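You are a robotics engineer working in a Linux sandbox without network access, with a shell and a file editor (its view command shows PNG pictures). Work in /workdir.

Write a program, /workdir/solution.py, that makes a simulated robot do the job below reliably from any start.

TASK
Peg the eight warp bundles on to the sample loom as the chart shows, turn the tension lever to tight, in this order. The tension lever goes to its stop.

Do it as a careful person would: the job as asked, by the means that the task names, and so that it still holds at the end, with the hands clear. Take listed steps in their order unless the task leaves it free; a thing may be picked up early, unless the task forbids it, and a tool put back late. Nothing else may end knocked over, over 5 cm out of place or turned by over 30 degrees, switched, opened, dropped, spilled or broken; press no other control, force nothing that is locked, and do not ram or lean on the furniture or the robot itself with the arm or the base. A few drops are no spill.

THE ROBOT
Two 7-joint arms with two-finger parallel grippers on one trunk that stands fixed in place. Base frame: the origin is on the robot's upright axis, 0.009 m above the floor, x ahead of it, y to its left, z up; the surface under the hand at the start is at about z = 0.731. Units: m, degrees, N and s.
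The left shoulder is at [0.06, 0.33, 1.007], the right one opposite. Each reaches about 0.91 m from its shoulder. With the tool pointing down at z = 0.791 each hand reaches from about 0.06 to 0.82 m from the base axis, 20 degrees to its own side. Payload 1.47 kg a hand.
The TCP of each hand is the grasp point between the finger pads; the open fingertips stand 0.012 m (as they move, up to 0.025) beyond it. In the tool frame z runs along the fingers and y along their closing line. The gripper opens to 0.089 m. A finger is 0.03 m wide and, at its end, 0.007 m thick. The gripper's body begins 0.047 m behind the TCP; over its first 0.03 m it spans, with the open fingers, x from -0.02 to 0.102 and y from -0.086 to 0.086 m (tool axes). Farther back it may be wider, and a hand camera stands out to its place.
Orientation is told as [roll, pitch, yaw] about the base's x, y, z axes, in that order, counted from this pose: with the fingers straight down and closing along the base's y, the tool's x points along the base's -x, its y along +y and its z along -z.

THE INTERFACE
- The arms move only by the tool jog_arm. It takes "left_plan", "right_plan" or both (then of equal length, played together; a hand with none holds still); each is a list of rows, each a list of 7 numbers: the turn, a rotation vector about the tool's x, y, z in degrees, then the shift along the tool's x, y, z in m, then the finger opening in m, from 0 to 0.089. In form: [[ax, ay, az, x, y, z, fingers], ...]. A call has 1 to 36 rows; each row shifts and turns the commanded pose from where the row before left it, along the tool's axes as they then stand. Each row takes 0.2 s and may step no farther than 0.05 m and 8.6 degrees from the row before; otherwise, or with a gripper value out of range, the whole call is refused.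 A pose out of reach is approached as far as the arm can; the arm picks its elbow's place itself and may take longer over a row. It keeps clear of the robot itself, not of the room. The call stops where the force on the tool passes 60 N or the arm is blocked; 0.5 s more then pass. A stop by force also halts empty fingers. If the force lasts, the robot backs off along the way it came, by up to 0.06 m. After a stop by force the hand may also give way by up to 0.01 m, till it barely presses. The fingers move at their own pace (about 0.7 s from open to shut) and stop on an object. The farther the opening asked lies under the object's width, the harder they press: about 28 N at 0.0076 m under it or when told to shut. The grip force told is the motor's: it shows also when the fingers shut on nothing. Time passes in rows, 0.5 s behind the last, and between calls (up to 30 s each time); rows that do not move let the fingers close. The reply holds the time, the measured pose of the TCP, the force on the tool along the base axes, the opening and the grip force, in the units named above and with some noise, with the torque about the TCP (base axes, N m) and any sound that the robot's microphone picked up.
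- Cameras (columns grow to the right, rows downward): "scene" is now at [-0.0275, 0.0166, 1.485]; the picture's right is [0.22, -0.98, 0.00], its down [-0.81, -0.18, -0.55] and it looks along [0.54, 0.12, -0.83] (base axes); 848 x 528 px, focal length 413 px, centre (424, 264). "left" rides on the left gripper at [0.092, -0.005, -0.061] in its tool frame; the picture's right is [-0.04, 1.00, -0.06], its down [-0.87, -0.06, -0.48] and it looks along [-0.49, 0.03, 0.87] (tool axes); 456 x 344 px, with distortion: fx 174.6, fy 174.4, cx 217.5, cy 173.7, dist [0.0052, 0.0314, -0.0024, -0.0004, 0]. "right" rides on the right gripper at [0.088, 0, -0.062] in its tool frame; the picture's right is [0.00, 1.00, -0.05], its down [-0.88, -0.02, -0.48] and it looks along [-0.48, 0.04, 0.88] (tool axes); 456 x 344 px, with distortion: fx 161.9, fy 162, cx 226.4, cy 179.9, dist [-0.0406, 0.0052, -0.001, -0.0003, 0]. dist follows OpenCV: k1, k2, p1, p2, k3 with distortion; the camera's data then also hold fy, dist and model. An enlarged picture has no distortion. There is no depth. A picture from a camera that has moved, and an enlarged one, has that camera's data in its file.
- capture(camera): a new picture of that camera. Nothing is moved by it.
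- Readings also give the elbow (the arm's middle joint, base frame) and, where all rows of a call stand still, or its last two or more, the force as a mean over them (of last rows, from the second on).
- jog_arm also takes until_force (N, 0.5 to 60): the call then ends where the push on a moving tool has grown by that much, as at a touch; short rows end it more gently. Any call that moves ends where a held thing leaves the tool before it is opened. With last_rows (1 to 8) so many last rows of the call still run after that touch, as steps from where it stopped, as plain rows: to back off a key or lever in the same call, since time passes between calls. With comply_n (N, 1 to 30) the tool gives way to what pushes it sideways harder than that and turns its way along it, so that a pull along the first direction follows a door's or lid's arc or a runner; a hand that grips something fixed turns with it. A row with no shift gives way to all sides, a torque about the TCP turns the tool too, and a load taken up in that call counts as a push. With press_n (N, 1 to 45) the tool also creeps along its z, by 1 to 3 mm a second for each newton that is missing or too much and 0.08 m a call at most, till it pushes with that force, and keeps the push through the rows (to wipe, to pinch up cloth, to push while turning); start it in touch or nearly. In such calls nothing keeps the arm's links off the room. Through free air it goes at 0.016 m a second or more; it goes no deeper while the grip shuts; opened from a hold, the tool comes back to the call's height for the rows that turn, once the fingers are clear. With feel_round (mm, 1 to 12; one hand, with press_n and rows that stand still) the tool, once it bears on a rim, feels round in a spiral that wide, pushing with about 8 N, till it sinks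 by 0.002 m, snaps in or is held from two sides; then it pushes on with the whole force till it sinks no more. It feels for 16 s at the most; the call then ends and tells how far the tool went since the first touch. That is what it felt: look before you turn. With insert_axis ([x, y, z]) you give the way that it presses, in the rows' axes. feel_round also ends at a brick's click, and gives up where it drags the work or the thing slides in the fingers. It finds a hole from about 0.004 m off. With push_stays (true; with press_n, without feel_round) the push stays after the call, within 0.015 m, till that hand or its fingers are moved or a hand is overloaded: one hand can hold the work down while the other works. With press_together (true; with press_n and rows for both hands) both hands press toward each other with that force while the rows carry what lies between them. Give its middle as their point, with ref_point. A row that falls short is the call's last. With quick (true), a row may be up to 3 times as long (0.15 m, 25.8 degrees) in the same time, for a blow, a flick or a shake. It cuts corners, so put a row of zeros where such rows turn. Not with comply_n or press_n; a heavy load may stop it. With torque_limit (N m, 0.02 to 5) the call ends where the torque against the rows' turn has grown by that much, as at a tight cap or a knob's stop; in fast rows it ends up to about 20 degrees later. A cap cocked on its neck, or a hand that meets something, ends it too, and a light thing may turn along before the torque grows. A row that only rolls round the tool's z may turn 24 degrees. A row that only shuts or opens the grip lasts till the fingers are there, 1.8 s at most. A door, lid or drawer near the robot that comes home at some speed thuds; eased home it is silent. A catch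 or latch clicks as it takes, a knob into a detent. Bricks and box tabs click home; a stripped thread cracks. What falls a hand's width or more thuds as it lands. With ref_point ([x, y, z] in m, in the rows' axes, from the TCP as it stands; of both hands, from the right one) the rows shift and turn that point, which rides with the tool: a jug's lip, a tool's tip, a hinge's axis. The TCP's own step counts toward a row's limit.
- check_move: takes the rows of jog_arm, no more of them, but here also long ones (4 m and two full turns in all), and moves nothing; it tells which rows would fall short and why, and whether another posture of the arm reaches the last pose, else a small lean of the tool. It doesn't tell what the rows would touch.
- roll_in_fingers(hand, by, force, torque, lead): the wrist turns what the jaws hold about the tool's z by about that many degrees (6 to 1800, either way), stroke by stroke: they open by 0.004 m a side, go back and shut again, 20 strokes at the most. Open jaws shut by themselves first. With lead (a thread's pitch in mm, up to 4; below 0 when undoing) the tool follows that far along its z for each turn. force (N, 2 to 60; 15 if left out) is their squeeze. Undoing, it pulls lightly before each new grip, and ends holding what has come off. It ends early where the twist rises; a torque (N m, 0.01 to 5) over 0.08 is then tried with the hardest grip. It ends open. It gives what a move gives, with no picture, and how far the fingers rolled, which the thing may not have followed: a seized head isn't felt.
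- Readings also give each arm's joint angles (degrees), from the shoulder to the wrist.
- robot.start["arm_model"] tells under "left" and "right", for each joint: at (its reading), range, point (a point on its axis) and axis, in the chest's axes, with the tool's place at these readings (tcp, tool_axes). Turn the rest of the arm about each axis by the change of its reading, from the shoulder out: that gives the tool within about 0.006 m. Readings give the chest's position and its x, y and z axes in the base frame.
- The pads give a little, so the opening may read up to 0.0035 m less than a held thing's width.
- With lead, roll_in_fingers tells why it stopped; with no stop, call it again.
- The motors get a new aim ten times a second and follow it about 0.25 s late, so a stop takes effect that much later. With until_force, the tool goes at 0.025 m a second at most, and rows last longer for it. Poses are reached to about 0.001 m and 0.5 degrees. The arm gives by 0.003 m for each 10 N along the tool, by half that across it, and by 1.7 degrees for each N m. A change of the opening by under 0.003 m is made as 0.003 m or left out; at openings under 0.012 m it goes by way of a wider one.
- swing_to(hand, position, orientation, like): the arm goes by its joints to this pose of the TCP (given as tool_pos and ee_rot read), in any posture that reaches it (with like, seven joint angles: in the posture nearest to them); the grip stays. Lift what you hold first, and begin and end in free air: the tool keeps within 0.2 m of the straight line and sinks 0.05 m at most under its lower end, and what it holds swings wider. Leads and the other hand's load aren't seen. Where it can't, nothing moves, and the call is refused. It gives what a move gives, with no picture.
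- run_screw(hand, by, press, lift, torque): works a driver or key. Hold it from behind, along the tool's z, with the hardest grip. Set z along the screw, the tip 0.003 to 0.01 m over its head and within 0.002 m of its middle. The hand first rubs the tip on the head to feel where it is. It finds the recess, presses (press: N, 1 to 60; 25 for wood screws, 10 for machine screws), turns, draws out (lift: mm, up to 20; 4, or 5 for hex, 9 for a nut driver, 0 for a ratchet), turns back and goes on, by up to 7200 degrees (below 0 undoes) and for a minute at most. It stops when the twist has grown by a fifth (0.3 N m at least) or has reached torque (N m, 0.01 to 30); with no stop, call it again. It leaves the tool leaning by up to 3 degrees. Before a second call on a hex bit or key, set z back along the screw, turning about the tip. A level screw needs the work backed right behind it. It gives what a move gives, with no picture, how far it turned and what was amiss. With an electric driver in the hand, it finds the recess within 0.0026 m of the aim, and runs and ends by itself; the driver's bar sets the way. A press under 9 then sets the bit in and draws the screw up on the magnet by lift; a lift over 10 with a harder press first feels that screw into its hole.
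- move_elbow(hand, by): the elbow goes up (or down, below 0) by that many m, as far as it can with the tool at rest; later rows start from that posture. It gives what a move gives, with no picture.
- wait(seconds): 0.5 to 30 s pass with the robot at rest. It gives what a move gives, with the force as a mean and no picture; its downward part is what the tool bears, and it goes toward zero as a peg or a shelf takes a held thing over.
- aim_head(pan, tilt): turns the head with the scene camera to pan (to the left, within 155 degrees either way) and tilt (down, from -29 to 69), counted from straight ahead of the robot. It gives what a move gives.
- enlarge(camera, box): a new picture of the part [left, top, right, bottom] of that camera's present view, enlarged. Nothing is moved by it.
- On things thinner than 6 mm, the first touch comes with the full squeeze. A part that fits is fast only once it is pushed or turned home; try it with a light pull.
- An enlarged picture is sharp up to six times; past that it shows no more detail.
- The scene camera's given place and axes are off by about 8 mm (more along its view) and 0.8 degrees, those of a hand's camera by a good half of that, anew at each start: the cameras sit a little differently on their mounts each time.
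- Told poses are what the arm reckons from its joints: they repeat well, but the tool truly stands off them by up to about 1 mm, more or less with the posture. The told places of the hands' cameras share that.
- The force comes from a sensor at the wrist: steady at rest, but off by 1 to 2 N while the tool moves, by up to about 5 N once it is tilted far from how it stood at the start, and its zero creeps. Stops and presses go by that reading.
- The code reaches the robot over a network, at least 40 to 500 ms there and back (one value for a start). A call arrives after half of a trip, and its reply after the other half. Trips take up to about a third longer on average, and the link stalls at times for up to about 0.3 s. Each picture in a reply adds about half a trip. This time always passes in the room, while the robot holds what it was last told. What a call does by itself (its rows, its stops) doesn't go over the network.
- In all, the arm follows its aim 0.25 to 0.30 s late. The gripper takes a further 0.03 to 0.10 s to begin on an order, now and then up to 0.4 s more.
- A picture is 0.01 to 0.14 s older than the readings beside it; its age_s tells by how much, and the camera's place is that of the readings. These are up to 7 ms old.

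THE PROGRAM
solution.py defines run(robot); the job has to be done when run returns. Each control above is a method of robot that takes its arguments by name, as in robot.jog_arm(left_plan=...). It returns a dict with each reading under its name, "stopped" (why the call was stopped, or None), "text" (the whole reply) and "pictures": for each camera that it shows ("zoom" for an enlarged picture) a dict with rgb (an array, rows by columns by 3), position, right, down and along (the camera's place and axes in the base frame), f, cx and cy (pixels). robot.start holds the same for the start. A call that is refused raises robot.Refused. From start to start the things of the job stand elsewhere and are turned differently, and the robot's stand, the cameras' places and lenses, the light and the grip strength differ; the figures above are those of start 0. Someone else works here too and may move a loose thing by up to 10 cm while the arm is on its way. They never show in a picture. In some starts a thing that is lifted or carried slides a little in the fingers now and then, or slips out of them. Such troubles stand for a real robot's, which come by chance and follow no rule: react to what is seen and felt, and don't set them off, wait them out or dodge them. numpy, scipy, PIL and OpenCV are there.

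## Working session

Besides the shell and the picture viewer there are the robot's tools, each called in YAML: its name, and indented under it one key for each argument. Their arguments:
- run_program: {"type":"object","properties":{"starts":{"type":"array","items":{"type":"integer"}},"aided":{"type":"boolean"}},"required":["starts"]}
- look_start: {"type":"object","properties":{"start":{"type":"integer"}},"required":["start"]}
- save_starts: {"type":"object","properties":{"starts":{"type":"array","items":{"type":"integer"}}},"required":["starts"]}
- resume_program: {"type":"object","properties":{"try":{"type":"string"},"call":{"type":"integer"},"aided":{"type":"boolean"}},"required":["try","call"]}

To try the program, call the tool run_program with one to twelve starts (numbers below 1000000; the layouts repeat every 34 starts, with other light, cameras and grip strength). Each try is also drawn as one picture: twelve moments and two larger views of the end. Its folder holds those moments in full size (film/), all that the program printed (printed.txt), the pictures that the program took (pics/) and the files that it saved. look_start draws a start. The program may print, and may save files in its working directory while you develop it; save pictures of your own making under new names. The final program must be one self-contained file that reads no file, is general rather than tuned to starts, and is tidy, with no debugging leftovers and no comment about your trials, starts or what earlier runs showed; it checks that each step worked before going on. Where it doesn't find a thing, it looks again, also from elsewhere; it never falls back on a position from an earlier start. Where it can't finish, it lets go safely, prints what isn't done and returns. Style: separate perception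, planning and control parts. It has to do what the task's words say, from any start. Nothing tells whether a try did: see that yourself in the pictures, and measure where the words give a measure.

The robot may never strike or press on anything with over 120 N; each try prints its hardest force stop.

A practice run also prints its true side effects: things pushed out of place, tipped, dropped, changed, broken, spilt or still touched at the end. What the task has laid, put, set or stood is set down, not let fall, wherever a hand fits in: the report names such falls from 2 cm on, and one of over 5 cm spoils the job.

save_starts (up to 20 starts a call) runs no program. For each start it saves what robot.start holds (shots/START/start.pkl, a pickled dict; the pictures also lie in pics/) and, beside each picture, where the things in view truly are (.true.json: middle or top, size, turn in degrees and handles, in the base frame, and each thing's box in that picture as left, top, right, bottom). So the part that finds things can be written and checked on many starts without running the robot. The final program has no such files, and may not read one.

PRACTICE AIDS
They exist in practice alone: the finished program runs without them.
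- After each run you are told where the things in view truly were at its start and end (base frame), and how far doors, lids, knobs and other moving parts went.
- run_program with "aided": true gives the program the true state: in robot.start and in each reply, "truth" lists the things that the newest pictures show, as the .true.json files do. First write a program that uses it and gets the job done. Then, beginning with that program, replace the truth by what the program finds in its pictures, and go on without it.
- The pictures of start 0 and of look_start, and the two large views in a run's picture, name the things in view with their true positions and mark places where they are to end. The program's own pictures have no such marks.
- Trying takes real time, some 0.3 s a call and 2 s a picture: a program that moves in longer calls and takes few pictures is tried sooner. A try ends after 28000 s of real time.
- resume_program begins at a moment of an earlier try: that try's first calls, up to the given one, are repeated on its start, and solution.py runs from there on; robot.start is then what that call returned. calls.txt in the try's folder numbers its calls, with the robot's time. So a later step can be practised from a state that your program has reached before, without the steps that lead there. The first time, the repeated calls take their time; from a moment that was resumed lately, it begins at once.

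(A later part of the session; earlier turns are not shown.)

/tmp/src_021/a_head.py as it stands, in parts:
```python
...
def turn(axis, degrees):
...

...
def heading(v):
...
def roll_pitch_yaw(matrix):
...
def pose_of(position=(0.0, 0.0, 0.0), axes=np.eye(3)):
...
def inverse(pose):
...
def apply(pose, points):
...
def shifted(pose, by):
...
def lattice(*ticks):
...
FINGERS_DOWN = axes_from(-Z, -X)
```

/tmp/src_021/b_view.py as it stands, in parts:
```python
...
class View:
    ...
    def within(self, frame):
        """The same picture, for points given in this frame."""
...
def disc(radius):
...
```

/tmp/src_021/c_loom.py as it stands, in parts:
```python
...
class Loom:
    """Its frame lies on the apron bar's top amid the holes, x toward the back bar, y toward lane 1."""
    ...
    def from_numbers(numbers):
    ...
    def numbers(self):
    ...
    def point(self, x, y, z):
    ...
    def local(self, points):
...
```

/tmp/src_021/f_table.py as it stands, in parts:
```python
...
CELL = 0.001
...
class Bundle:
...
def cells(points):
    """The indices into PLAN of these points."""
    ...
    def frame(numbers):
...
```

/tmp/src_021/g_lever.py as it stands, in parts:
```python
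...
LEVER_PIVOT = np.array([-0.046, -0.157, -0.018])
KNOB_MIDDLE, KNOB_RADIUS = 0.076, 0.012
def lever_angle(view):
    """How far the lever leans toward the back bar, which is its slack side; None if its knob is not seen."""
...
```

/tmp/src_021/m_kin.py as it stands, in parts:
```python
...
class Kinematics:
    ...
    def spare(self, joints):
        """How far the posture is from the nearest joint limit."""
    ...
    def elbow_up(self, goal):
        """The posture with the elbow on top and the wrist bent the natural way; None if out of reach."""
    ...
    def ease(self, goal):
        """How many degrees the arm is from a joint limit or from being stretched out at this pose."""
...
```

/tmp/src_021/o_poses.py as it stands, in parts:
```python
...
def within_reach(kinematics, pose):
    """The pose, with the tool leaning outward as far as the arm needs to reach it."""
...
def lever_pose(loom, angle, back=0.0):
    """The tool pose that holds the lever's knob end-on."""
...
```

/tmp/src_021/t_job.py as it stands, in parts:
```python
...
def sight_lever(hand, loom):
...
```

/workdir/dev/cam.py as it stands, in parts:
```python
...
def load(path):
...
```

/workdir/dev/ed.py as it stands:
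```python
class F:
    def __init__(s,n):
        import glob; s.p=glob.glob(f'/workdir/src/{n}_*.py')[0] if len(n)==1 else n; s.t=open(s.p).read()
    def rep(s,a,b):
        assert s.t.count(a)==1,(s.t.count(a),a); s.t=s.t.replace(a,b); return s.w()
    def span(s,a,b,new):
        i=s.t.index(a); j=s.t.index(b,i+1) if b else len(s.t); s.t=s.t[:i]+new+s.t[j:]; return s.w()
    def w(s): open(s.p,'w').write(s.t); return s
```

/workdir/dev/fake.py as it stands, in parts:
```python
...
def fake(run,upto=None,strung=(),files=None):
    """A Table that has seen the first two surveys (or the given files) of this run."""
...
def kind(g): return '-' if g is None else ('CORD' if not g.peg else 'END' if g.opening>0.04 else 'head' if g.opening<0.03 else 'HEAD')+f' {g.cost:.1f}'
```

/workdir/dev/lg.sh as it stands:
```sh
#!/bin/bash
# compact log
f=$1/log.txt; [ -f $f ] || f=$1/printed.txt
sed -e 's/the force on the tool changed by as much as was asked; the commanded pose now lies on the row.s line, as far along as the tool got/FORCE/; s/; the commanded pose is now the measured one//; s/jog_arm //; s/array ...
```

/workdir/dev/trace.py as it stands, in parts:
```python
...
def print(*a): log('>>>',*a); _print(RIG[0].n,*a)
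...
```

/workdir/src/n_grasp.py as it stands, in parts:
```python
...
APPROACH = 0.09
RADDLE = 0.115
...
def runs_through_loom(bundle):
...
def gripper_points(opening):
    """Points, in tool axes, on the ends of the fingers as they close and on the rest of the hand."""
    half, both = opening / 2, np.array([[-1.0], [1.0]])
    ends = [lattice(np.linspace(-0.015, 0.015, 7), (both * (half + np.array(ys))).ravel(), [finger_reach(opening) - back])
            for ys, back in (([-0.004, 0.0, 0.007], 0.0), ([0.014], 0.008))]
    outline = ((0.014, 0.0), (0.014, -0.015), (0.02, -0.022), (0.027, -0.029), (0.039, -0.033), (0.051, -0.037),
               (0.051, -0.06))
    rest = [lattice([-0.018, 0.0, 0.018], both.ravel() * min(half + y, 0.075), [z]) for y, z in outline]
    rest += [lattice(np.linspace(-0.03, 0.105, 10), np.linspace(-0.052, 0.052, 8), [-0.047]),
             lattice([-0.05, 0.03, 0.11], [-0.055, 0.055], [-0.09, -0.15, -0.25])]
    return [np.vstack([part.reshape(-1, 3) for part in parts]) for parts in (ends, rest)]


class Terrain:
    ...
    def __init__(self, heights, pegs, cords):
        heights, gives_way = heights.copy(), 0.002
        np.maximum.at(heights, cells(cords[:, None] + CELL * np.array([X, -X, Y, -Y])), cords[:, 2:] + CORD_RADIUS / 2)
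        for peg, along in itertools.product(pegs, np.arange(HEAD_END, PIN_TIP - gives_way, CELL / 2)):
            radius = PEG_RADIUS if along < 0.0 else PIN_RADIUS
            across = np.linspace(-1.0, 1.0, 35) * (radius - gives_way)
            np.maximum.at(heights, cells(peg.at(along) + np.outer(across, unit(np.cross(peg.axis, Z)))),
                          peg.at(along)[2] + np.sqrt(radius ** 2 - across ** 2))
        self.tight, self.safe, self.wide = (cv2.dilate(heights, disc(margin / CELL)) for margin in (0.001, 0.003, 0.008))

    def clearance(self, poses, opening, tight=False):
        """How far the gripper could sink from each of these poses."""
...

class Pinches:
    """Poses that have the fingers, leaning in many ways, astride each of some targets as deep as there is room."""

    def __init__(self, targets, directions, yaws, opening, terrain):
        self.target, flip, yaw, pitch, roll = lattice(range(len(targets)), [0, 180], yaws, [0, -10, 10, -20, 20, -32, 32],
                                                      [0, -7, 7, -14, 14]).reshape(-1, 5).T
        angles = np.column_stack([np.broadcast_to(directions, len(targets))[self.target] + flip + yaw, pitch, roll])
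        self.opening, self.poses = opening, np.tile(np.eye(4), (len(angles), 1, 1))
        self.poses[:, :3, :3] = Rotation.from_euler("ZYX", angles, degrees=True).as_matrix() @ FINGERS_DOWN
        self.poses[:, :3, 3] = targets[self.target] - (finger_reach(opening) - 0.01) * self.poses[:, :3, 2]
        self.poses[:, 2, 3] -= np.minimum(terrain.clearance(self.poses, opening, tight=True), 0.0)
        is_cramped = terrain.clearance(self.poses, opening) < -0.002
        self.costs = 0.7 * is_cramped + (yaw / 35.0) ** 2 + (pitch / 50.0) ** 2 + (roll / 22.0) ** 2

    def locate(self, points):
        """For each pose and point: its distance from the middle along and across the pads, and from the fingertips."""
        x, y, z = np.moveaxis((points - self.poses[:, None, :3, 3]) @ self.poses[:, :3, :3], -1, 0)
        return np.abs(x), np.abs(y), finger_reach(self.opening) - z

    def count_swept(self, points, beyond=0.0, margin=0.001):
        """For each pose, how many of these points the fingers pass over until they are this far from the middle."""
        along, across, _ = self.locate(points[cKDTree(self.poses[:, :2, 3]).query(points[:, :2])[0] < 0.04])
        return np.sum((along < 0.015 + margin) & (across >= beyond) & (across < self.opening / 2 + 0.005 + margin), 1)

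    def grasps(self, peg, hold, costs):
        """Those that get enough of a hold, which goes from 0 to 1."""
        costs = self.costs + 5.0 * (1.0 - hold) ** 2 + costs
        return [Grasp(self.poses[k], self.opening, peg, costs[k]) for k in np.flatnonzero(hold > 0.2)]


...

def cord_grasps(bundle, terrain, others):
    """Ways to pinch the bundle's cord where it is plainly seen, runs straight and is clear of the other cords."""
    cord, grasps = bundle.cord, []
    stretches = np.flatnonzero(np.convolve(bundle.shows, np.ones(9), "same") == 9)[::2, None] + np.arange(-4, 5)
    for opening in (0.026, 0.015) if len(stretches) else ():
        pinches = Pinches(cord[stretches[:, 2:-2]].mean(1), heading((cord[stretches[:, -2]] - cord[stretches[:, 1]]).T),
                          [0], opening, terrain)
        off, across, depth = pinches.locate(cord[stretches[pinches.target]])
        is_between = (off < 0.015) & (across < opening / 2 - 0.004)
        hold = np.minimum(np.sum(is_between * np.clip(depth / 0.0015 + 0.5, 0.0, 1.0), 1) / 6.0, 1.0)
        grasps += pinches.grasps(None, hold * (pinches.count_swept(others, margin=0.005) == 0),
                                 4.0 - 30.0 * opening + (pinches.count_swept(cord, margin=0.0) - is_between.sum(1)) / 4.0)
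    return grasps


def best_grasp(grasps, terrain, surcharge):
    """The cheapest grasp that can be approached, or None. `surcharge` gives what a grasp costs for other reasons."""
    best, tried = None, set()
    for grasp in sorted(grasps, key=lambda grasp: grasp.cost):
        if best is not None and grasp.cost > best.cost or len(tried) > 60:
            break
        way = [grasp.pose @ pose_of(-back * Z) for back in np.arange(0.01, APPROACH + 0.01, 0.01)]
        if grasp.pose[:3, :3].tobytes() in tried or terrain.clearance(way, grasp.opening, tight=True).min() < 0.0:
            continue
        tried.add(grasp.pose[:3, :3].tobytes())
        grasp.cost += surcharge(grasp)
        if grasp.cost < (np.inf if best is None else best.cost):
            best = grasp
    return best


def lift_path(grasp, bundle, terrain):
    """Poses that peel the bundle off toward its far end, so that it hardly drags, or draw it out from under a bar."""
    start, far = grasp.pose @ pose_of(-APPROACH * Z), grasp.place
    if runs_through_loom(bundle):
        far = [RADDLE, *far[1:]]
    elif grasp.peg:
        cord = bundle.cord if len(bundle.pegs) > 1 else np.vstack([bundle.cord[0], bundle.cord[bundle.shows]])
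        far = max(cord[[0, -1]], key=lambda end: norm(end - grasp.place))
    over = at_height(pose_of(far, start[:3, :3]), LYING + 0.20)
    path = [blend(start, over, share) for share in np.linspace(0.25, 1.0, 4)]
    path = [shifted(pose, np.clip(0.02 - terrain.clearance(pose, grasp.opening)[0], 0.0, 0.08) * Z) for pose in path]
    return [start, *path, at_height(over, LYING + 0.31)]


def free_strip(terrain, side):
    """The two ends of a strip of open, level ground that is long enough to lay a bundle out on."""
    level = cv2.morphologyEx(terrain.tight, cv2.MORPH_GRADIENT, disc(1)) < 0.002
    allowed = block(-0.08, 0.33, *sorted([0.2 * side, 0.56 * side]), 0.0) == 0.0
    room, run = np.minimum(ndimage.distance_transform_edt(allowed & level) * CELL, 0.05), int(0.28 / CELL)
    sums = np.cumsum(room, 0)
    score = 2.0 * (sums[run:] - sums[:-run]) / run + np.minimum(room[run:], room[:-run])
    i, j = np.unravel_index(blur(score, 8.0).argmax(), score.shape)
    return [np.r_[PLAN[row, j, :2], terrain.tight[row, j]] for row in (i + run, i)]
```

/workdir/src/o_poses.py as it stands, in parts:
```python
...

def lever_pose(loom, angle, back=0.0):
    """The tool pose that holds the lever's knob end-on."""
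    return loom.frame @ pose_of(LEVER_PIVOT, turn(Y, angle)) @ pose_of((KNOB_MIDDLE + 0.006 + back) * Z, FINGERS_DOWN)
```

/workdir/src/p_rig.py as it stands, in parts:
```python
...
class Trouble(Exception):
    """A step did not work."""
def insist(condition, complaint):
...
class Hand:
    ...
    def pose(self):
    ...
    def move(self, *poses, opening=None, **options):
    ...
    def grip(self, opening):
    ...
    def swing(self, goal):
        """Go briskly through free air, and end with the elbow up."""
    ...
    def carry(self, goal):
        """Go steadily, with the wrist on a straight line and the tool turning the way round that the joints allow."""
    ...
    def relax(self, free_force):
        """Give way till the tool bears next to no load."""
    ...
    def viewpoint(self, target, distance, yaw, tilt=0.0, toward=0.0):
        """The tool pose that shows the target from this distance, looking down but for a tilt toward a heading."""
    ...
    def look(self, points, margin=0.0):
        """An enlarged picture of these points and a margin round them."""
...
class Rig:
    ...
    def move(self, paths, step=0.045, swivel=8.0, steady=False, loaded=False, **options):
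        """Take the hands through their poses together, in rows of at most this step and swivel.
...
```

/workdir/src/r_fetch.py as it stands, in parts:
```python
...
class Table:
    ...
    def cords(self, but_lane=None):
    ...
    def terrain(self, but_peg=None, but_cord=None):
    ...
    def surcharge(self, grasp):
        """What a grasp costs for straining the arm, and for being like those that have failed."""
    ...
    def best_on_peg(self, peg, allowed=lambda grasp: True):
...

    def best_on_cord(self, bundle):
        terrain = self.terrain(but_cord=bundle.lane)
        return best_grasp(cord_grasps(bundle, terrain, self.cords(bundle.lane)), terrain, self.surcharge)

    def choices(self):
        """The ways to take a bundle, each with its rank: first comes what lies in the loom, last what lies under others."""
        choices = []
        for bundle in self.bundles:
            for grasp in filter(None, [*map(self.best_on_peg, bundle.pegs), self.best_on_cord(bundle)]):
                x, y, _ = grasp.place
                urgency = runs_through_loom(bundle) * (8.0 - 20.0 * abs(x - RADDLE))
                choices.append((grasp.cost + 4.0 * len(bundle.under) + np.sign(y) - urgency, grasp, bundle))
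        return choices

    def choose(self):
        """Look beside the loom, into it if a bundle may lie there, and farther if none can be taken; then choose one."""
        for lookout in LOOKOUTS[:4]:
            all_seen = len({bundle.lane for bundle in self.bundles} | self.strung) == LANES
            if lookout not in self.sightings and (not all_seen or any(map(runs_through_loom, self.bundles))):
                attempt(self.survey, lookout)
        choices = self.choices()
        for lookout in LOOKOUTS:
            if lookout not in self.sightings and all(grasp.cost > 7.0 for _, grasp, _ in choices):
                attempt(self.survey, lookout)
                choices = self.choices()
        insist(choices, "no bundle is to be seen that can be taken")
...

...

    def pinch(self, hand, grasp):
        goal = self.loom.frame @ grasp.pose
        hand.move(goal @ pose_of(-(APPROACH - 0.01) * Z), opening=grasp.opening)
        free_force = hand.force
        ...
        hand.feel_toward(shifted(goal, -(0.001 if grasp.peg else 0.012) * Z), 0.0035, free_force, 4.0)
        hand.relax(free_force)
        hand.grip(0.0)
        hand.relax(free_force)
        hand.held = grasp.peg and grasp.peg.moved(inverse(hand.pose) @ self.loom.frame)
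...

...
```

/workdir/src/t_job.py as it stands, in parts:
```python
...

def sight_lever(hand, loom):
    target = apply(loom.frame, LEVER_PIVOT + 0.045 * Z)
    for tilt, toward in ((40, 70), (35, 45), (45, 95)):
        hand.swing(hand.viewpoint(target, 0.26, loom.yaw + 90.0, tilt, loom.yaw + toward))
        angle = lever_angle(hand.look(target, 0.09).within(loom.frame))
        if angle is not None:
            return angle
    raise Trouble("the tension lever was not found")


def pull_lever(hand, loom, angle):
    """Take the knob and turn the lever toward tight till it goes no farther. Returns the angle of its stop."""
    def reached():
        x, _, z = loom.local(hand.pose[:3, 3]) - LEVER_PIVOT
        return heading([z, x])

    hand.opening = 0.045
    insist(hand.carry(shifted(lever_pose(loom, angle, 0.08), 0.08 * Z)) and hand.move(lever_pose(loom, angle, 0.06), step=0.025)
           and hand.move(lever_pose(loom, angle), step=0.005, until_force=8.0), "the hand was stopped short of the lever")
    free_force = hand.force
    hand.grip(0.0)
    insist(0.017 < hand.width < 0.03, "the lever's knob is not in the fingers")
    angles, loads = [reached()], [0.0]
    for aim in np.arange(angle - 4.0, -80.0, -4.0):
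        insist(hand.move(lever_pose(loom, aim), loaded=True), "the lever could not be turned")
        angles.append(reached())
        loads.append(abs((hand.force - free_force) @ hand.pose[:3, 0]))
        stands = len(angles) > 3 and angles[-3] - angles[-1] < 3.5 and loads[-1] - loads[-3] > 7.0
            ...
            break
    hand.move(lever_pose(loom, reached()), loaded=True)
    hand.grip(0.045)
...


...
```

View /tmp/m.png

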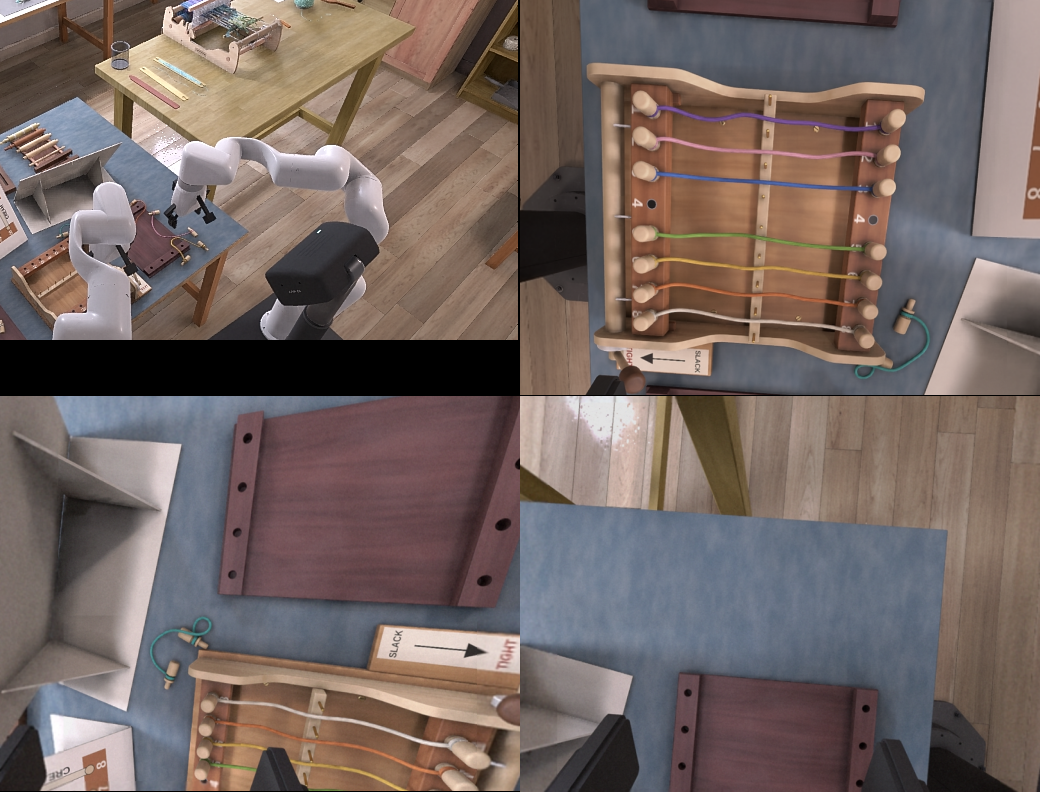

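```bash
cd /workdir && python3 - <<'EOF'
exec(open('dev/fake.py').read())
for files,strung in (([35],()),([35],(0,1,2,4,5,6,7)),([832],(0,1,2,4,5,6,7))):
    t=fake('021_start3',files=files,strung=strung)
    b=[b for b in t.bundles if b.lane==3][0]
    print(''.join('#' if s else '.' for s in b.shows)); print((b.cord[::4]*1000).round().T)
    te=t.terrain(but_cord=3); gs=cord_grasps(b,te,t.cords(3)); print(len(gs))
    for g in sorted(gs,key=lambda g:g.cost)[:5]:
        way = [g.pose @ pose_of(-back * Z) for back in np.arange(0.01, APPROACH + 0.01, 0.01)]
        print(round(g.cost,1),g.place,g.pose[:3,0].round(2),g.pose[:3,2].round(2),te.clearance(way,g.opening,True).min(),t.surcharge(g))
k=t.rig.right.kinematics
for yaw in range(0,360,30):
    print(yaw,[ (lambda j: None if j is None else (round(j[3]),round(j[6]),round(k.spare(j))))(k.elbow_up(t.loom.frame@pose_of([0.27,-0.19,z],turn(Z,yaw)@FINGERS_DOWN))) for z in (-0.05,0.04)])
print(k.limits.T)
EOF
```

```text
...#####.....###################.###################.#.##.
[[ 309.  324.  337.  346.  344.  333.  318.  302.  286.  270.  257.  259.  273.  273.  272.]
 [-101. -108. -117. -131. -147. -159. -165. -166. -165. -169. -179. -194. -190. -176. -163.]
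 [ -67.  -71.  -72.  -72.  -73.  -73.  -73.  -73.  -72.  -73.  -73.  -73.  -73.  -70.  -66.]]
0
...#####.....###################.###################.#.##.
[[ 309.  324.  337.  346.  344.  333.  318.  302.  286.  270.  257.  259.  273.  273.  272.]
 [-101. -108. -117. -131. -147. -159. -165. -166. -165. -169. -179. -194. -190. -176. -163.]
 [ -67.  -71.  -72.  -72.  -73.  -73.  -73.  -73.  -72.  -73.  -73.  -73.  -73.  -70.  -66.]]
0
.#.####################################################.#
[[ 310.  325.  338.  345.  344.  335.  321.  306.  289.  273.  258.  258.  273.  280.  275.]
 [-101. -108. -117. -131. -147. -160. -170. -174. -172. -172. -177. -193. -193. -179. -164.]
 [ -67.  -71.  -73.  -73.  -73.  -73.  -73.  -73.  -73.  -73.  -73.  -73.  -73.  -72.  -68.]]
0
0 [None, None]
30 [None, None]
60 [None, None]
90 [None, None]
120 [None, None]
150 [None, None]
180 [None, None]
210 [None, None]
240 [None, None]
270 [None, None]
300 [None, None]
330 [None, None]
[[-175. -116. -175.   -3. -175.  -95. -175.]
 [ 175.  118.  175.  181.  175.  178.  175.]]
```

```bash
cd /workdir && python3 - <<'EOF'
exec(open('dev/ed.py').read())
F('n').span('def cord_grasps','def best_grasp','''def cord_grasps(bundle, terrain, others, opening):
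    """Ways to pinch the bundle's cord where it is plainly seen and clear of the other cords."""
    middles = np.flatnonzero(np.convolve(bundle.shows, np.ones(9), "same") == 9)[::2]
    if not len(middles):
        return []
    middle, yaw, slide = lattice(middles, [0, -30, 30], [0, -1, 1]).reshape(-1, 3).T
    stretches = bundle.cord[middle[:, None] + np.arange(-4, 5)]
    directions = heading((stretches[:, -3] - stretches[:, 2]).T) + yaw
    slides = np.array([turn(Z, direction) @ X for direction in directions]) * 0.011 * slide[:, None]
    pinches = Pinches(stretches[:, 2:-2].mean(1) + slides, directions, [0], opening, terrain)
    off, across, depth = pinches.locate(stretches[pinches.target])
    is_between = (off < 0.015) & (across < opening / 2 - 0.003)
    hold = np.minimum(np.sum(is_between * np.clip(depth / 0.0015 + 0.5, 0.0, 1.0), 1) / 6.0, 1.0)
    can_shut = (pinches.count_swept(others, margin=0.005) == 0) & (terrain.clearance(pinches.poses, 0.008, tight=True) > -0.002)
    costs = (pinches.count_swept(bundle.cord, margin=0.0) - is_between.sum(1)) / 3.0
    return pinches.grasps(None, hold * can_shut, costs + 4.0 - 30.0 * opening + ((yaw / 35.0) ** 2)[pinches.target])


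''')
r=F('r')
r.span('    def best_on_cord','    def choose','''    def best_on_cord(self, bundle):
        terrain, others = self.terrain(but_cord=bundle.lane), self.cords(bundle.lane)
        grasps = sum((cord_grasps(bundle, terrain, others, opening) for opening in (0.026, 0.015)), [])
        return best_grasp(grasps, terrain, self.surcharge)

    def choices(self):
        """The ways to take a bundle, each with its rank: first comes what lies in or by the loom, last what lies under others."""
        choices = []
        for bundle in self.bundles:
            grasps = [self.best_on_peg(peg) for peg in bundle.pegs]
            if all(grasp is None or grasp.cost > 3.0 for grasp in grasps) or runs_through_loom(bundle):
                grasps.append(self.best_on_cord(bundle))
            for grasp in filter(None, grasps):
                x, y, _ = grasp.place
                urgency = 3.5 * all(abs(peg.seat[1]) < 0.21 for peg in bundle.pegs)
                if runs_through_loom(bundle):
                    urgency = 8.0 - 20.0 * abs(x - RADDLE)
                choices.append((grasp.cost + 4.0 * len(bundle.under) + np.sign(y) - urgency, grasp, bundle))
        return choices

''')
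EOF
python3 - <<'EOF'
exec(open('dev/fake.py').read())
for files,strung in (([35],()),([35],(0,1,2,4,5,6,7)),([832],(0,1,2,4,5,6,7))):
    t=fake('021_start3',files=files,strung=strung)
    b=[b for b in t.bundles if b.lane==3][0]
    t0=time.time(); te=t.terrain(but_cord=3); gs=cord_grasps(b,te,t.cords(3),0.026)+cord_grasps(b,te,t.cords(3),0.015); print(len(gs),time.time()-t0)
    n=0
    for k,g in enumerate(sorted(gs,key=lambda g:g.cost)):
        way = [g.pose @ pose_of(-back * Z) for back in np.arange(0.01, APPROACH + 0.01, 0.01)]
        s=t.surcharge(g)
        if k<2 or s<9:
            print(k,round(g.cost,1),g.opening,g.place,g.pose[:3,0].round(2),g.pose[:3,2].round(2),round(te.clearance(way,g.opening,True).min(),4),s); n+=1
        if n>6: break
print(t.loom.numbers(), t.loom.point(0.27,-0.19,-0.05))
k=t.rig.right.kinematics
for lean in range(0,40,5):
    print(lean,[ (lambda j: None if j is None else (round(j[3]),round(j[6]),round(k.spare(j))))(k.elbow_up(t.loom.frame@pose_of([0.27,-0.19,z],turn(Z,20)@turn(Y,-lean)@FINGERS_DOWN@turn(Z,90)))) for z in (-0.05,0.04)])
EOF
```

```text
13 0.5876991748809814
0 4.8 0.015 [ 0.2587 -0.1977 -0.0735] [ 0.13 -0.99  0.  ] [ 0.  0. -1.] 0.01 inf
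1 5.1 0.026 [ 0.253  -0.1969 -0.0738] [-0.38 -0.92  0.  ] [ 0.  0. -1.] 0.01 inf
8 8.6 0.015 [ 0.2568 -0.1834 -0.0684] [ 0.12 -0.93 -0.34] [-0.04  0.34 -0.94] 0.0094 0.05655321552943746
9 8.6 0.015 [ 0.2568 -0.1834 -0.0684] [-0.12  0.93  0.34] [-0.04  0.34 -0.94] 0.0094 0.3035026635879524
12 11.7 0.026 [ 0.2594 -0.1817 -0.0658] [0.33 0.78 0.53] [ 0.2   0.49 -0.85] 0.0085 0.29004825516250876
9 0.5752372741699219
0 4.8 0.015 [ 0.2587 -0.1977 -0.0735] [ 0.13 -0.99  0.  ] [ 0.  0. -1.] 0.01 inf
1 5.1 0.026 [ 0.253  -0.1969 -0.0738] [-0.38 -0.92  0.  ] [ 0.  0. -1.] 0.01 inf
7 8.6 0.015 [ 0.2568 -0.1834 -0.0684] [ 0.12 -0.93 -0.34] [-0.04  0.34 -0.94] 0.0094 0.05655321552943746
8 11.7 0.026 [ 0.2594 -0.1817 -0.0658] [0.33 0.78 0.53] [ 0.2   0.49 -0.85] 0.0085 0.29004825516250876
16 0.9573030471801758
0 4.6 0.026 [ 0.2578 -0.1885 -0.0738] [-0.2  -0.98  0.  ] [ 0.  0. -1.] 0.01 inf
1 4.8 0.026 [ 0.2555 -0.1993 -0.0738] [-0.2  -0.98  0.  ] [ 0.  0. -1.] 0.01 inf
[0.4574 0.1321 0.8206 0.0767 0.0299 0.2298] [ 0.7412 -0.0366  0.7706]
0 [None, None]
5 [(36, -91, 39), None]
10 [(55, -91, 55), (51, -91, 54)]
15 [(66, -91, 60), (64, -91, 67)]
20 [(74, -92, 63), (73, -92, 71)]
25 [(80, -92, 65), (80, -92, 74)]
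30 [(85, -93, 66), (86, -92, 76)]
35 [(89, -96, 66), (91, -93, 77)]
```

```bash
cd /workdir && python3 - <<'EOF'
exec(open('dev/ed.py').read())
n=F('n')
n.span('    rest += [lattice(np.linspace(-0.03','    return [np.vstack','''    rest += [lattice(np.linspace(-0.02, 0.102, 9), np.linspace(-0.052, 0.052, 8), [-0.047]),
             lattice([-0.04], np.linspace(-0.045, 0.045, 7), [-0.077]),
             lattice([-0.045, 0.03, 0.11], [-0.055, 0.055], [-0.1, -0.15, -0.25])]
''')
n.span('        self.tight, self.safe, self.wide','class Pinches','''        self.heights, *self.with_margins = (cv2.dilate(heights, disc(margin / CELL)) for margin in (0.001, 0.003, 0.008))

    def gaps(self, poses, opening, ample=False):
        """How far the ends of the fingers, and how far the rest of the hand, could sink from each of these poses."""
        poses, (narrow, wide) = np.reshape(poses, (-1, 4, 4)), self.with_margins
        margins = ((narrow, 0.0015), (wide, 0.007)) if ample else ((self.heights, 0.0015), (narrow, 0.0015))
        for points, (heights, margin) in zip(gripper_points(opening), margins):
            placed = points @ poses[:, :3, :3].transpose(0, 2, 1) + poses[:, None, :3, 3]
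            yield np.min(placed[..., 2] - heights[cells(placed)], 1) - margin

    def clearance(self, poses, opening, ample=False):
        return np.minimum(*self.gaps(poses, opening, ample))


''')
n.rep('''        self.poses[:, 2, 3] -= np.minimum(terrain.clearance(self.poses, opening, tight=True), 0.0)
        is_cramped = terrain.clearance(self.poses, opening) < -0.002
        self.costs = 0.7 * is_cramped + (yaw''','''        self.poses[:, 2, 3] -= np.minimum(terrain.clearance(self.poses, opening), 0.0)
        are_cramped = [gap < -0.002 for gap in terrain.gaps(self.poses, opening, ample=True)]
        self.costs = np.dot([0.7, 1.5], are_cramped) + (yaw''')
n.rep('0.008, tight=True)','0.008)').rep('terrain.clearance(way, grasp.opening, tight=True)','terrain.clearance(way, grasp.opening)')
n.rep('terrain.clearance(pose, grasp.opening)[0]','terrain.clearance(pose, grasp.opening, ample=True)[0]')
n.t=n.t.replace('terrain.tight','terrain.heights'); n.w()
EOF
cat > dev/e_choice.py <<'EOF'
exec(open('/workdir/dev/fake.py').read())
for run in sys.argv[1:]:
    t0=time.time(); t=fake(run)
    print(run,' | '.join(f"{b.lane}: "+','.join([kind(g) for g in gs]+([kind(t.best_on_cord(b))] if all(g is None or g.cost>3 for g in gs) else [])) for b in t.bundles for gs in [[t.best_on_peg(p) for p in b.pegs]]),round(time.time()-t0))
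EOF
python3 - <<'EOF'
exec(open('dev/fake.py').read())
for files,strung in (([35],()),([35],(0,1,2,4,5,6,7)),([832],(0,1,2,4,5,6,7))):
    t=fake('021_start3',files=files,strung=strung)
    b=[b for b in t.bundles if b.lane==3][0]
    for g in [*map(t.best_on_peg,b.pegs),t.best_on_cord(b)]:
        print(kind(g), g and (g.place,g.pose[:3,0].round(2),g.pose[:3,2].round(2)))
EOF
(python3 dev/e_choice.py 021_start{0,1,3,4,5,7} & python3 dev/e_choice.py 021_start{10,11,12,13,14,15}; wait) 2>&1 | cut -c1-330
```

```text
- None
- None
CORD 8.7 (array([ 0.2568, -0.1834, -0.0684]), array([ 0.12, -0.93, -0.34]), array([-0.04,  0.34, -0.94]))
- None
- None
CORD 8.7 (array([ 0.2568, -0.1834, -0.0684]), array([ 0.12, -0.93, -0.34]), array([-0.04,  0.34, -0.94]))
- None
- None
CORD 7.9 (array([ 0.2703, -0.2057, -0.0687]), array([ 0.53, -0.78,  0.34]), array([ 0.19, -0.28, -0.94]))
021_start10 6: HEAD 2.2,HEAD 0.8 | 3: -,END 2.5 | 5: head 2.1,HEAD 2.0 | 1: head 4.2,head 0.2 | 0: HEAD 1.5,head 0.2 | 7: HEAD 4.3,HEAD 1.6 | 2: HEAD 0.8,HEAD 1.9 | 4: -,END 2.3 19
021_start11 6: HEAD 1.3,END 1.8 | 3: head 0.2,- | 5: -,CORD 4.9 | 1: END 7.2,head 3.3,CORD 3.2 | 4: head 4.6,head 0.2 | 2: HEAD 3.4,CORD 4.8 | 0: head 0.3,- | 7: HEAD 2.7,head 2.4 19
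021_start12 1: HEAD 3.6,head 3.3,CORD 4.4 | 5: head 0.2,head 0.2 | 3: HEAD 2.7,head 0.2 | 6: head 5.1,-,CORD 4.2 | 2: HEAD 1.2,END 4.1 | 4: HEAD 1.3 | 7: HEAD 3.5,head 3.0,CORD 3.2 | 0: head 0.3,HEAD 1.1 21
Traceback (most recent call last):
  File "/workdir/dev/e_choice.py", line 3, in <module>
    t0=time.time(); t=fake(run)
                      ~~~~^^^^^
  File "<string>", line 9, in fake
IndexError: list index out of range
021_start0 6: -,-,CORD 5.1 | 3: head 0.3,END 2.1 | 5: head 0.2,- | 1: END 5.0,END 1.7 | 7: head 0.2,HEAD 3.3 | 2: END 1.7,HEAD 4.3 | 4: HEAD 4.0,END 4.7,CORD 8.9 | 0: HEAD 2.0,HEAD 4.1 21
021_start1 3: head 0.4,head 2.7 | 6: head 3.8,head 1.8 | 1: head 0.3,END 4.3 | 5: -,-,CORD 3.3 | 7: HEAD 0.8,head 0.2 | 0: HEAD 0.5,head 1.3 | 4: head 0.2,HEAD 1.6 | 2: HEAD 2.5,HEAD 1.8 20
021_start3 6: head 0.2,HEAD 7.0 | 1: head 0.2,head 0.3 | 3: -,-,CORD 8.7 | 5: END 1.8,HEAD 1.5 | 0: head 0.1,head 1.8 | 7: head 0.3,END 1.5 | 4: HEAD 2.8,HEAD 1.1 | 2: head 0.2,END 1.8 20
021_start4 3: head 0.3,head 0.8 | 6: head 0.2,head 2.1 | 1: HEAD 2.1,HEAD 1.4 | 5: -,CORD 7.1 | 2: HEAD 2.7,HEAD 0.5 | 0: head 0.2,head 0.4 | 7: head 1.3,HEAD 2.4 | 4: HEAD 1.4,head 2.4 18
021_start5 1: head 0.7,HEAD 0.5 | 5: head 0.3,head 0.2 | 6: HEAD 3.3,HEAD 1.8 | 3: -,-,CORD 4.5 | 0: head 0.2,HEAD 1.8 | 7: head 0.3,head 0.3 | 2: head 0.8,- | 4: HEAD 0.9,head 0.3 19
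021_start7 3: head 1.5,- | 6: HEAD 1.4,END 2.3 | 5: END 3.7,head 0.3 | 1: HEAD 2.6,HEAD 0.8 | 4: head 1.1,head 3.3 | 2: head 2.7,head 3.3 | 0: head 2.1,HEAD 0.7 | 7: head 3.4,-,CORD 3.4 19
```

```bash
cd /workdir && python3 - <<'EOF'
exec(open('dev/ed.py').read())
n=F('n')
n.span('    hold = np.minimum(np.sum(is_between','    costs = (pinches.count_swept(bundle','''    sinking = np.minimum(terrain.clearance(pinches.poses, 0.008) + 0.0015, 0.0035)
    hold = np.minimum(np.sum(is_between * np.clip((depth + sinking[:, None]) / 0.0015, 0.0, 1.0), 1) / 5.0, 1.0)
    can_shut = (sinking > 0.0) & (pinches.count_swept(others, margin=0.005) == 0)
''')
F('r').rep('''        hand.relax(free_force)
        hand.grip(0.0)
''','''        if grasp.peg:
            hand.relax(free_force)
        hand.grip(0.0)
''').rep('''    def pinch(self, hand, grasp):
''','''    def pinch(self, hand, grasp):
        """Close the fingers on a peg or, bearing lightly on the ground, on a cord."""
''')
EOF
python3 - <<'EOF'
exec(open('dev/fake.py').read())
for files,strung in (([35],()),([832],(0,1,2,4,5,6,7))):
    t=fake('021_start3',files=files,strung=strung)
    b=[b for b in t.bundles if b.lane==3][0]
    for g in [t.best_on_cord(b)]:
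        print(kind(g), g and (g.opening,g.place,g.pose[:3,0].round(2),g.pose[:3,2].round(2)))
# lever reach over the loom's range
h=t.rig.right; k=h.kinematics
import collections
res=collections.defaultdict(list)
for x in (0.29,0.38,0.48):
  for y in (-0.02,0.09,0.2):
    for yaw in (-9,0,9):
        loom=Loom.from_numbers(np.array([x,y,0.815,np.radians(yaw),0.03,0.23]))
        target = apply(loom.frame, LEVER_PIVOT + 0.045 * Z)
        for cy in (90,60,-90):
          for tilt,toward in ((40,70),(35,45),(45,95)):
            res[cy,tilt,toward].append(round(k.ease(h.viewpoint(target,0.26,loom.yaw+cy,tilt,loom.yaw+toward))))
        res['above'].append(round(k.ease(shifted(lever_pose(loom, 35, 0.08), 0.08 * Z))))
        for a,bk in ((40,0.06),(40,0),(0,0),(-32,0),(-25,0.07)): res[a,bk].append(round(k.ease(lever_pose(loom,a,bk))))
for a,b in res.items(): print(a,b)
EOF
bash dev/lg.sh runs/021_start15 | tail -12 | cut -c1-200; cat src/g_lever.py
```

```text
CORD 5.0 (0.015, array([ 0.2599, -0.1975, -0.0717]), array([ 0.13, -0.99, -0.  ]), array([ 0.12,  0.02, -0.99]))
CORD 4.5 (0.015, array([ 0.2624, -0.1986, -0.0717]), array([ 0.31, -0.95,  0.  ]), array([ 0.12,  0.04, -0.99]))
(90, 40, 70) [13, 14, 17, -90, 17, 18, -90, 10, 28, 16, 20, 25, 21, 23, 27, 6, 29, 37, 26, 32, 39, 31, 35, 42, 24, 45, 50]
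(90, 35, 45) [14, -90, 13, 17, -90, 9, 19, 7, -90, 5, 16, 15, -90, 8, 25, 7, -90, 13, 24, 23, 25, 5, 24, 34, -90, 10, 28]
(90, 45, 95) [21, 27, 34, 19, 26, 33, 27, 32, 40, 30, 38, 47, 30, 38, 47, 37, 44, 54, 45, 55, 66, 45, 55, 67, 52, 61, 73]
(60, 40, 70) [17, 21, 26, -90, 22, 27, 7, 5, 25, 24, 30, 37, 19, 32, 39, -90, 21, 38, 37, 45, 54, 31, 47, 55, 16, 32, 46]
(60, 35, 45) [14, -90, 19, 27, 8, -90, 33, 18, -90, -90, 23, 26, 8, -90, 20, 19, -90, 5, 16, 34, 38, -90, 15, 32, 6, -90, 17]
(60, 45, 95) [27, 35, 44, 25, 34, 44, 26, 40, 50, 40, 50, 60, 39, 49, 60, 36, 47, 55, 57, 69, 76, 53, 60, 66, 42, 50, 56]
(-90, 40, 70) [4, 9, 10, -90, -90, 10, -90, -90, -90, 10, 17, 15, -90, 9, 24, -90, 6, 20, 21, 21, 21, 11, 26, 25, 14, 25, 30]
(-90, 35, 45) [7, -90, 7, -90, -90, -90, -90, -90, -90, -90, 9, 15, -90, -90, 9, -90, -90, 9, 6, 20, 18, -90, 13, 26, 18, 18, 28]
(-90, 45, 95) [18, 22, 23, -90, 13, 27, -90, 5, 22, 26, 27, 28, 12, 28, 33, 7, 23, 38, 32, 33, 35, 29, 37, 38, 27, 40, 42]
above [20, 14, 8, 32, 25, 19, 41, 35, 29, 17, 11, 5, 28, 22, 16, 39, 33, 8, 17, 10, -90, 28, 14, -90, -90, -90, -90]
(40, 0.06) [15, 10, 6, 25, 20, 15, 34, 29, 24, 13, 9, -90, 23, 18, 13, 32, 28, 24, 14, 8, -90, 23, 19, -90, 26, -90, -90]
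(40, 0) [14, 10, 5, 23, 19, 14, 32, 27, 22, 13, 8, -90, 22, 17, 12, 31, 26, 21, 13, 7, -90, 22, 16, 11, 31, 26, -90]
(0, 0) [11, 13, 16, 26, 27, 29, 45, 45, 46, 23, 24, 12, 36, 38, 27, 53, 49, 37, 29, 17, 6, 42, 30, 19, 52, 40, 29]
(-32, 0) [-90, -90, -90, 22, 15, 10, 44, 37, 31, 4, -90, -90, 24, 19, 17, 45, 40, 36, 16, 15, 17, 32, 30, 30, 52, 48, 46]
(-25, 0.07) [12, 7, -90, 28, 21, 16, 48, 41, 35, 12, 8, 6, 29, 24, 20, 49, 43, 38, 20, 18, 18, 36, 32, 31, 55, 50, 47]
[765 t=1410] >>> Setback: the right hand cannot reach [ 0.51 -0.02 1. ].
[771 t=1416] lever 35.0
[771 t=1416] >>> Setback: the right hand cannot reach [ 0.51 -0.02 1. ].
[777 t=1423] lever 35.0
[777 t=1423] >>> Setback: the right hand cannot reach [ 0.51 -0.02 1. ].
[783 t=1430] lever 35.0
[783 t=1430] >>> Setback: the right hand cannot reach [ 0.51 -0.02 1. ].
[789 t=1436] lever 35.0
[789 t=1436] >>> Setback: the right hand cannot reach [ 0.51 -0.02 1. ].
[795 t=1442] lever 35.0
[795 t=1442] >>> Setback: the right hand cannot reach [ 0.51 -0.02 1. ].
[801 t=1451] >>> Not done: the lever is not at tight.
# ======================================================================================
# Perception: the tension lever (in the loom's frame)
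# ======================================================================================

LEVER_PIVOT = np.array([-0.046, -0.157, -0.018])
KNOB_MIDDLE, KNOB_RADIUS = 0.076, 0.012


def lever_angle(view):
    """How far the lever leans toward the back bar, which is its slack side; None if its knob is not seen."""
    angles, scores = np.arange(-50.0, 61.0), []
    for angle in angles:
        lever = Peg(LEVER_PIVOT, turn(Y, angle) @ Z)
        across = np.outer(KNOB_RADIUS * np.array([-1.3, -0.7, 0.0, 0.7, 1.3]), lever.facing(view.eye)[:3, 1])
        knob = np.sqrt(view.colours(lever.at(KNOB_MIDDLE + np.linspace(-0.011, 0.011, 9))[:, None] + across))
        stem = np.sqrt(view.colours(lever.at(np.linspace(0.02, 0.045, 9))[None]))
        colour = np.median(knob[:, 1:-1], (0, 1))
        scores.append(np.minimum(norm(knob[:, [0, -1]] - colour), 3.0).mean() - norm(knob[:, 1:-1] - colour).mean()
                      + np.clip(stem - colour, -1.0, 2.0).mean())
    return angles[ndimage.gaussian_filter1d(scores, 1.5).argmax()] if max(scores) > 2.0 else None
```

```bash
cd /workdir && python3 - <<'EOF'
exec(open('dev/fake.py').read())
t=fake('021_start3')
h=t.rig.right; k=h.kinematics
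for roll in (-90,-60,-45,-30,0,30,60,90):
  r=[]
  for x in (0.29,0.38,0.48):
    for y in (-0.02,0.09,0.2):
      for yaw in (-9,0,9):
        loom=Loom.from_numbers(np.array([x,y,0.815,np.radians(yaw),0.03,0.23]))
        R=pose_of(axes=turn(Z,roll))
        ps=[shifted(lever_pose(loom, 35, 0.08), 0.08 * Z)]+[lever_pose(loom,a,bk) for a,bk in ((40,0.06),(40,0),(0,0),(-36,0),(-25,0.07))]
        r.append(round(min(k.ease(p@R) for p in ps)))
  print(roll,(FINGERS_DOWN@turn(Z,roll))[:,0].round(2),r)
loom=Loom.from_numbers(np.array([0.29,-0.02,0.815,0,0.03,0.23]))
for a in (0,-10,-20,-25,-30,-36): print(a,k.elbow_up(lever_pose(loom,a)@pose_of(axes=turn(Z,45))))
for f in sorted(glob.glob('runs/021*/d_*_loom.pkl')+glob.glob('runs/019_start[2689]/d_*_loom.pkl')): print(f.split('/')[1],pickle.load(open(f,'rb'))[0][:4])
EOF
```

```text
-90 [-0. -1.  0.] [-90, -90, -90, 16, -90, 4, 9, 7, -90, -90, -90, -90, -90, -90, 8, 7, -90, 8, 9, -90, 5, -90, 12, -90, -90, -90, -90]
-60 [-0.5  -0.87  0.  ] [-90, -90, -90, -90, -90, 9, 9, -90, -90, -90, -90, -90, -90, 11, -90, -90, -90, 8, -90, 7, 16, 8, -90, -90, -90, -90, -90]
-45 [-0.71 -0.71  0.  ] [-90, -90, -90, -90, 5, -90, -90, -90, -90, -90, -90, -90, 6, -90, 8, -90, -90, -90, 6, -90, 14, -90, 5, -90, -90, -90, -90]
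-30 [-0.87 -0.5   0.  ] [-90, -90, -90, -90, -90, -90, -90, -90, -90, -90, -90, -90, -90, -90, -90, -90, -90, -90, -90, -90, -90, -90, -90, -90, -90, -90, -90]
0 [-1.  0.  0.] [-90, -90, -90, 23, 15, 9, 32, 27, 22, -90, -90, -90, 22, 17, 12, 31, 26, 8, 13, 7, -90, 22, 14, -90, -90, -90, -90]
30 [-0.87  0.5   0.  ] [-90, -90, -90, 23, 15, 9, 45, 37, 30, -90, -90, -90, 24, 19, 16, 45, 39, 9, 15, 15, 16, 32, 14, -90, -90, -90, -90]
60 [-0.5   0.87  0.  ] [-90, -90, -90, 23, 15, 9, 45, 37, 30, -90, -90, -90, 24, 19, 16, 45, 39, 9, 15, 15, 16, 32, 14, -90, -90, -90, -90]
90 [-0.  1.  0.] [-90, -90, -90, 23, 15, 9, 45, 37, 30, -90, -90, -90, 24, 19, 16, 45, 39, 9, 15, 15, 16, 32, 14, -90, -90, -90, -90]
0 [ 39.7607 -43.2734   0.     167.85    -0.0007  55.419  -95.2424]
-10 [ 48.2735 -55.6623   0.     175.4191  -9.2288  53.8991 -81.6982]
-20 None
-25 None
-30 None
-36 None
019_start2 [0.4156 0.1138 0.8224 0.085 ]
019_start6 [0.339  0.1455 0.8167 0.0706]
019_start8 [0.3262 0.0917 0.8184 0.0978]
019_start9 [0.3848 0.0966 0.8061 0.0432]
021_start0 [0.4237 0.172  0.8055 0.0057]
021_start1 [0.4005 0.1403 0.8063 0.1157]
021_start10 [ 0.3236  0.015   0.8092 -0.0367]
021_start11 [0.4513 0.1349 0.8073 0.0581]
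021_start12 [ 0.3152  0.064   0.8152 -0.0191]
021_start14 [0.3965 0.0829 0.8122 0.0742]
021_start15 [0.4511 0.1357 0.8084 0.0771]
021_start3 [0.4574 0.1321 0.8206 0.0767]
021_start4 [0.3618 0.074  0.8205 0.1059]
021_start5 [ 0.3931  0.1159  0.8074 -0.1122]
021_start7 [0.33   0.1159 0.8193 0.06  ]
```

```bash
cd /workdir && python3 - <<'EOF'
exec(open('dev/ed.py').read())
F('o').span('def lever_pose',None,'''def knob_pose(loom, angle):
    """The frame of the lever's knob, with z along the lever."""
    return loom.frame @ pose_of(LEVER_PIVOT, turn(Y, angle)) @ pose_of(KNOB_MIDDLE * Z)


def knob_hold(kinematics, loom, angle):
    """The tool's pose on the knob, about end-on, with which the arm is at ease over the lever's whole way."""
    def hold(roll, lean):
        return pose_of(axes=turn(Z, roll) @ turn(Y, lean)) @ pose_of(0.006 * Z, FINGERS_DOWN)

    def merit(turns):
        ease = min(kinematics.ease(knob_pose(loom, at) @ hold(*turns) @ pose_of(-back * Z))
                   for at in (angle, -35.0) for back in (0.0, 0.07))
        return min(ease, 20.0) - np.abs(turns).sum() / 4

    return hold(*max(itertools.product((0, -20), (0, -12, 12, -24, 24)), key=merit))


''')
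t=F('t')
t.span('def sight_lever','    angles, loads','''def sight_lever(hand, loom):
    target = apply(loom.frame, LEVER_PIVOT + 0.045 * Z)
    for tilt, toward in ((40, 70), (45, 95), (35, 45), (55, 85)):
        goal = hand.viewpoint(target, 0.26, loom.yaw + 90.0, tilt, loom.yaw + toward)
        if hand.kinematics.ease(goal) < 8.0:
            continue
        hand.swing(goal)
        angle = lever_angle(hand.look(target, 0.09).within(loom.frame))
        if angle is not None:
            return angle
    raise Trouble("the tension lever was not found")


def pull_lever(hand, loom, angle):
    """Take the knob and turn the lever toward tight till it goes no farther. Returns the angle of its stop."""
    def reached():
        x, _, z = loom.local((hand.pose @ inverse(hold))[:3, 3]) - LEVER_PIVOT
        return heading([z, x])

    hand.opening, hold = 0.045, knob_hold(hand.kinematics, loom, angle)
    ready = knob_pose(loom, angle) @ hold @ pose_of(-0.06 * Z)
    insist(hand.carry(within_reach(hand.kinematics, shifted(ready, 0.1 * Z))) and hand.move(ready, step=0.025)
           and hand.move(knob_pose(loom, angle) @ hold, step=0.005, until_force=8.0), "the hand was stopped short of the lever")
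    free_force = hand.force
    hand.grip(0.0)
    insist(0.017 < hand.width < 0.03, "the lever's knob is not in the fingers")
''')
t.rep('lever_pose(loom, aim)','knob_pose(loom, aim) @ hold').rep('@ hand.pose[:3, 0]))','@ knob_pose(loom, aim)[:3, 0]))').rep('lever_pose(loom, reached())','knob_pose(loom, reached()) @ hold')
EOF
python3 - <<'EOF'
exec(open('dev/fake.py').read())
t=fake('021_start3')
h=t.rig.right; k=h.kinematics
for x in (0.29,0.38,0.48):
    for y in (-0.02,0.09,0.2):
      r=[]
      for yaw in (-9,0,9):
        loom=Loom.from_numbers(np.array([x,y,0.815,np.radians(yaw),0.03,0.23]))
        H=knob_hold(k,loom,35)
        P=lambda a,b: knob_pose(loom,a)@H@pose_of(-b*Z)
        ps=[within_reach(k,shifted(P(35,0.06),0.1*Z)),P(35,0.06),P(35,0),P(-35,0),P(-25,0.07),shifted(P(-25,0.07),0.1*Z)]
        r.append((roll_pitch_yaw(H[:3,:3]@FINGERS_DOWN.T)[1:].round().astype(int).tolist(),[round(k.ease(p)) for p in ps]))
      print(x,y,*r)
EOF
```

```text
0.29 -0.02 ([-24, -20], [49, 35, 27, 14, 20, 32]) ([-24, -20], [46, 38, 30, 4, 11, 24]) ([0, 0], [8, 6, 6, -90, -90, 21])
0.29 0.09 ([0, 0], [33, 27, 26, 23, 28, 41]) ([0, 0], [26, 22, 21, 15, 21, 35]) ([0, 0], [19, 16, 15, 9, 16, 31])
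0.29 0.2 ([0, 0], [42, 36, 35, 44, 48, 59]) ([0, 0], [36, 30, 29, 37, 41, 52]) ([0, 0], [29, 25, 24, 31, 35, 46])
0.38 -0.02 ([24, 0], [16, 12, 11, 10, 26, 41]) ([24, 0], [12, 8, 7, 10, 27, 28]) ([24, -20], [26, 22, 21, 8, 21, 23])
0.38 0.09 ([0, 0], [29, 25, 23, 24, 29, 41]) ([0, 0], [23, 19, 18, 19, 24, 37]) ([0, 0], [16, 13, 12, 16, 20, 33])
0.38 0.2 ([0, 0], [39, 34, 32, 45, 49, 60]) ([0, 0], [33, 28, 27, 39, 43, 53]) ([0, 0], [22, 23, 21, 35, 38, 49])
0.48 -0.02 ([0, 0], [17, 14, 13, 15, 20, 33]) ([0, 0], [10, 8, 8, 15, 18, 31]) ([0, -20], [24, 22, 22, 20, 18, 31])
0.48 0.09 ([0, 0], [28, 24, 22, 32, 36, 47]) ([0, 0], [22, 18, 17, 29, 32, 43]) ([-12, -20], [30, 33, 33, 29, 26, 34])
0.48 0.2 ([0, 0], [15, 34, 32, 51, 55, 65]) ([-12, 0], [21, 28, 27, 45, 45, 52]) ([-12, 0], [12, 21, 20, 43, 41, 47])
```

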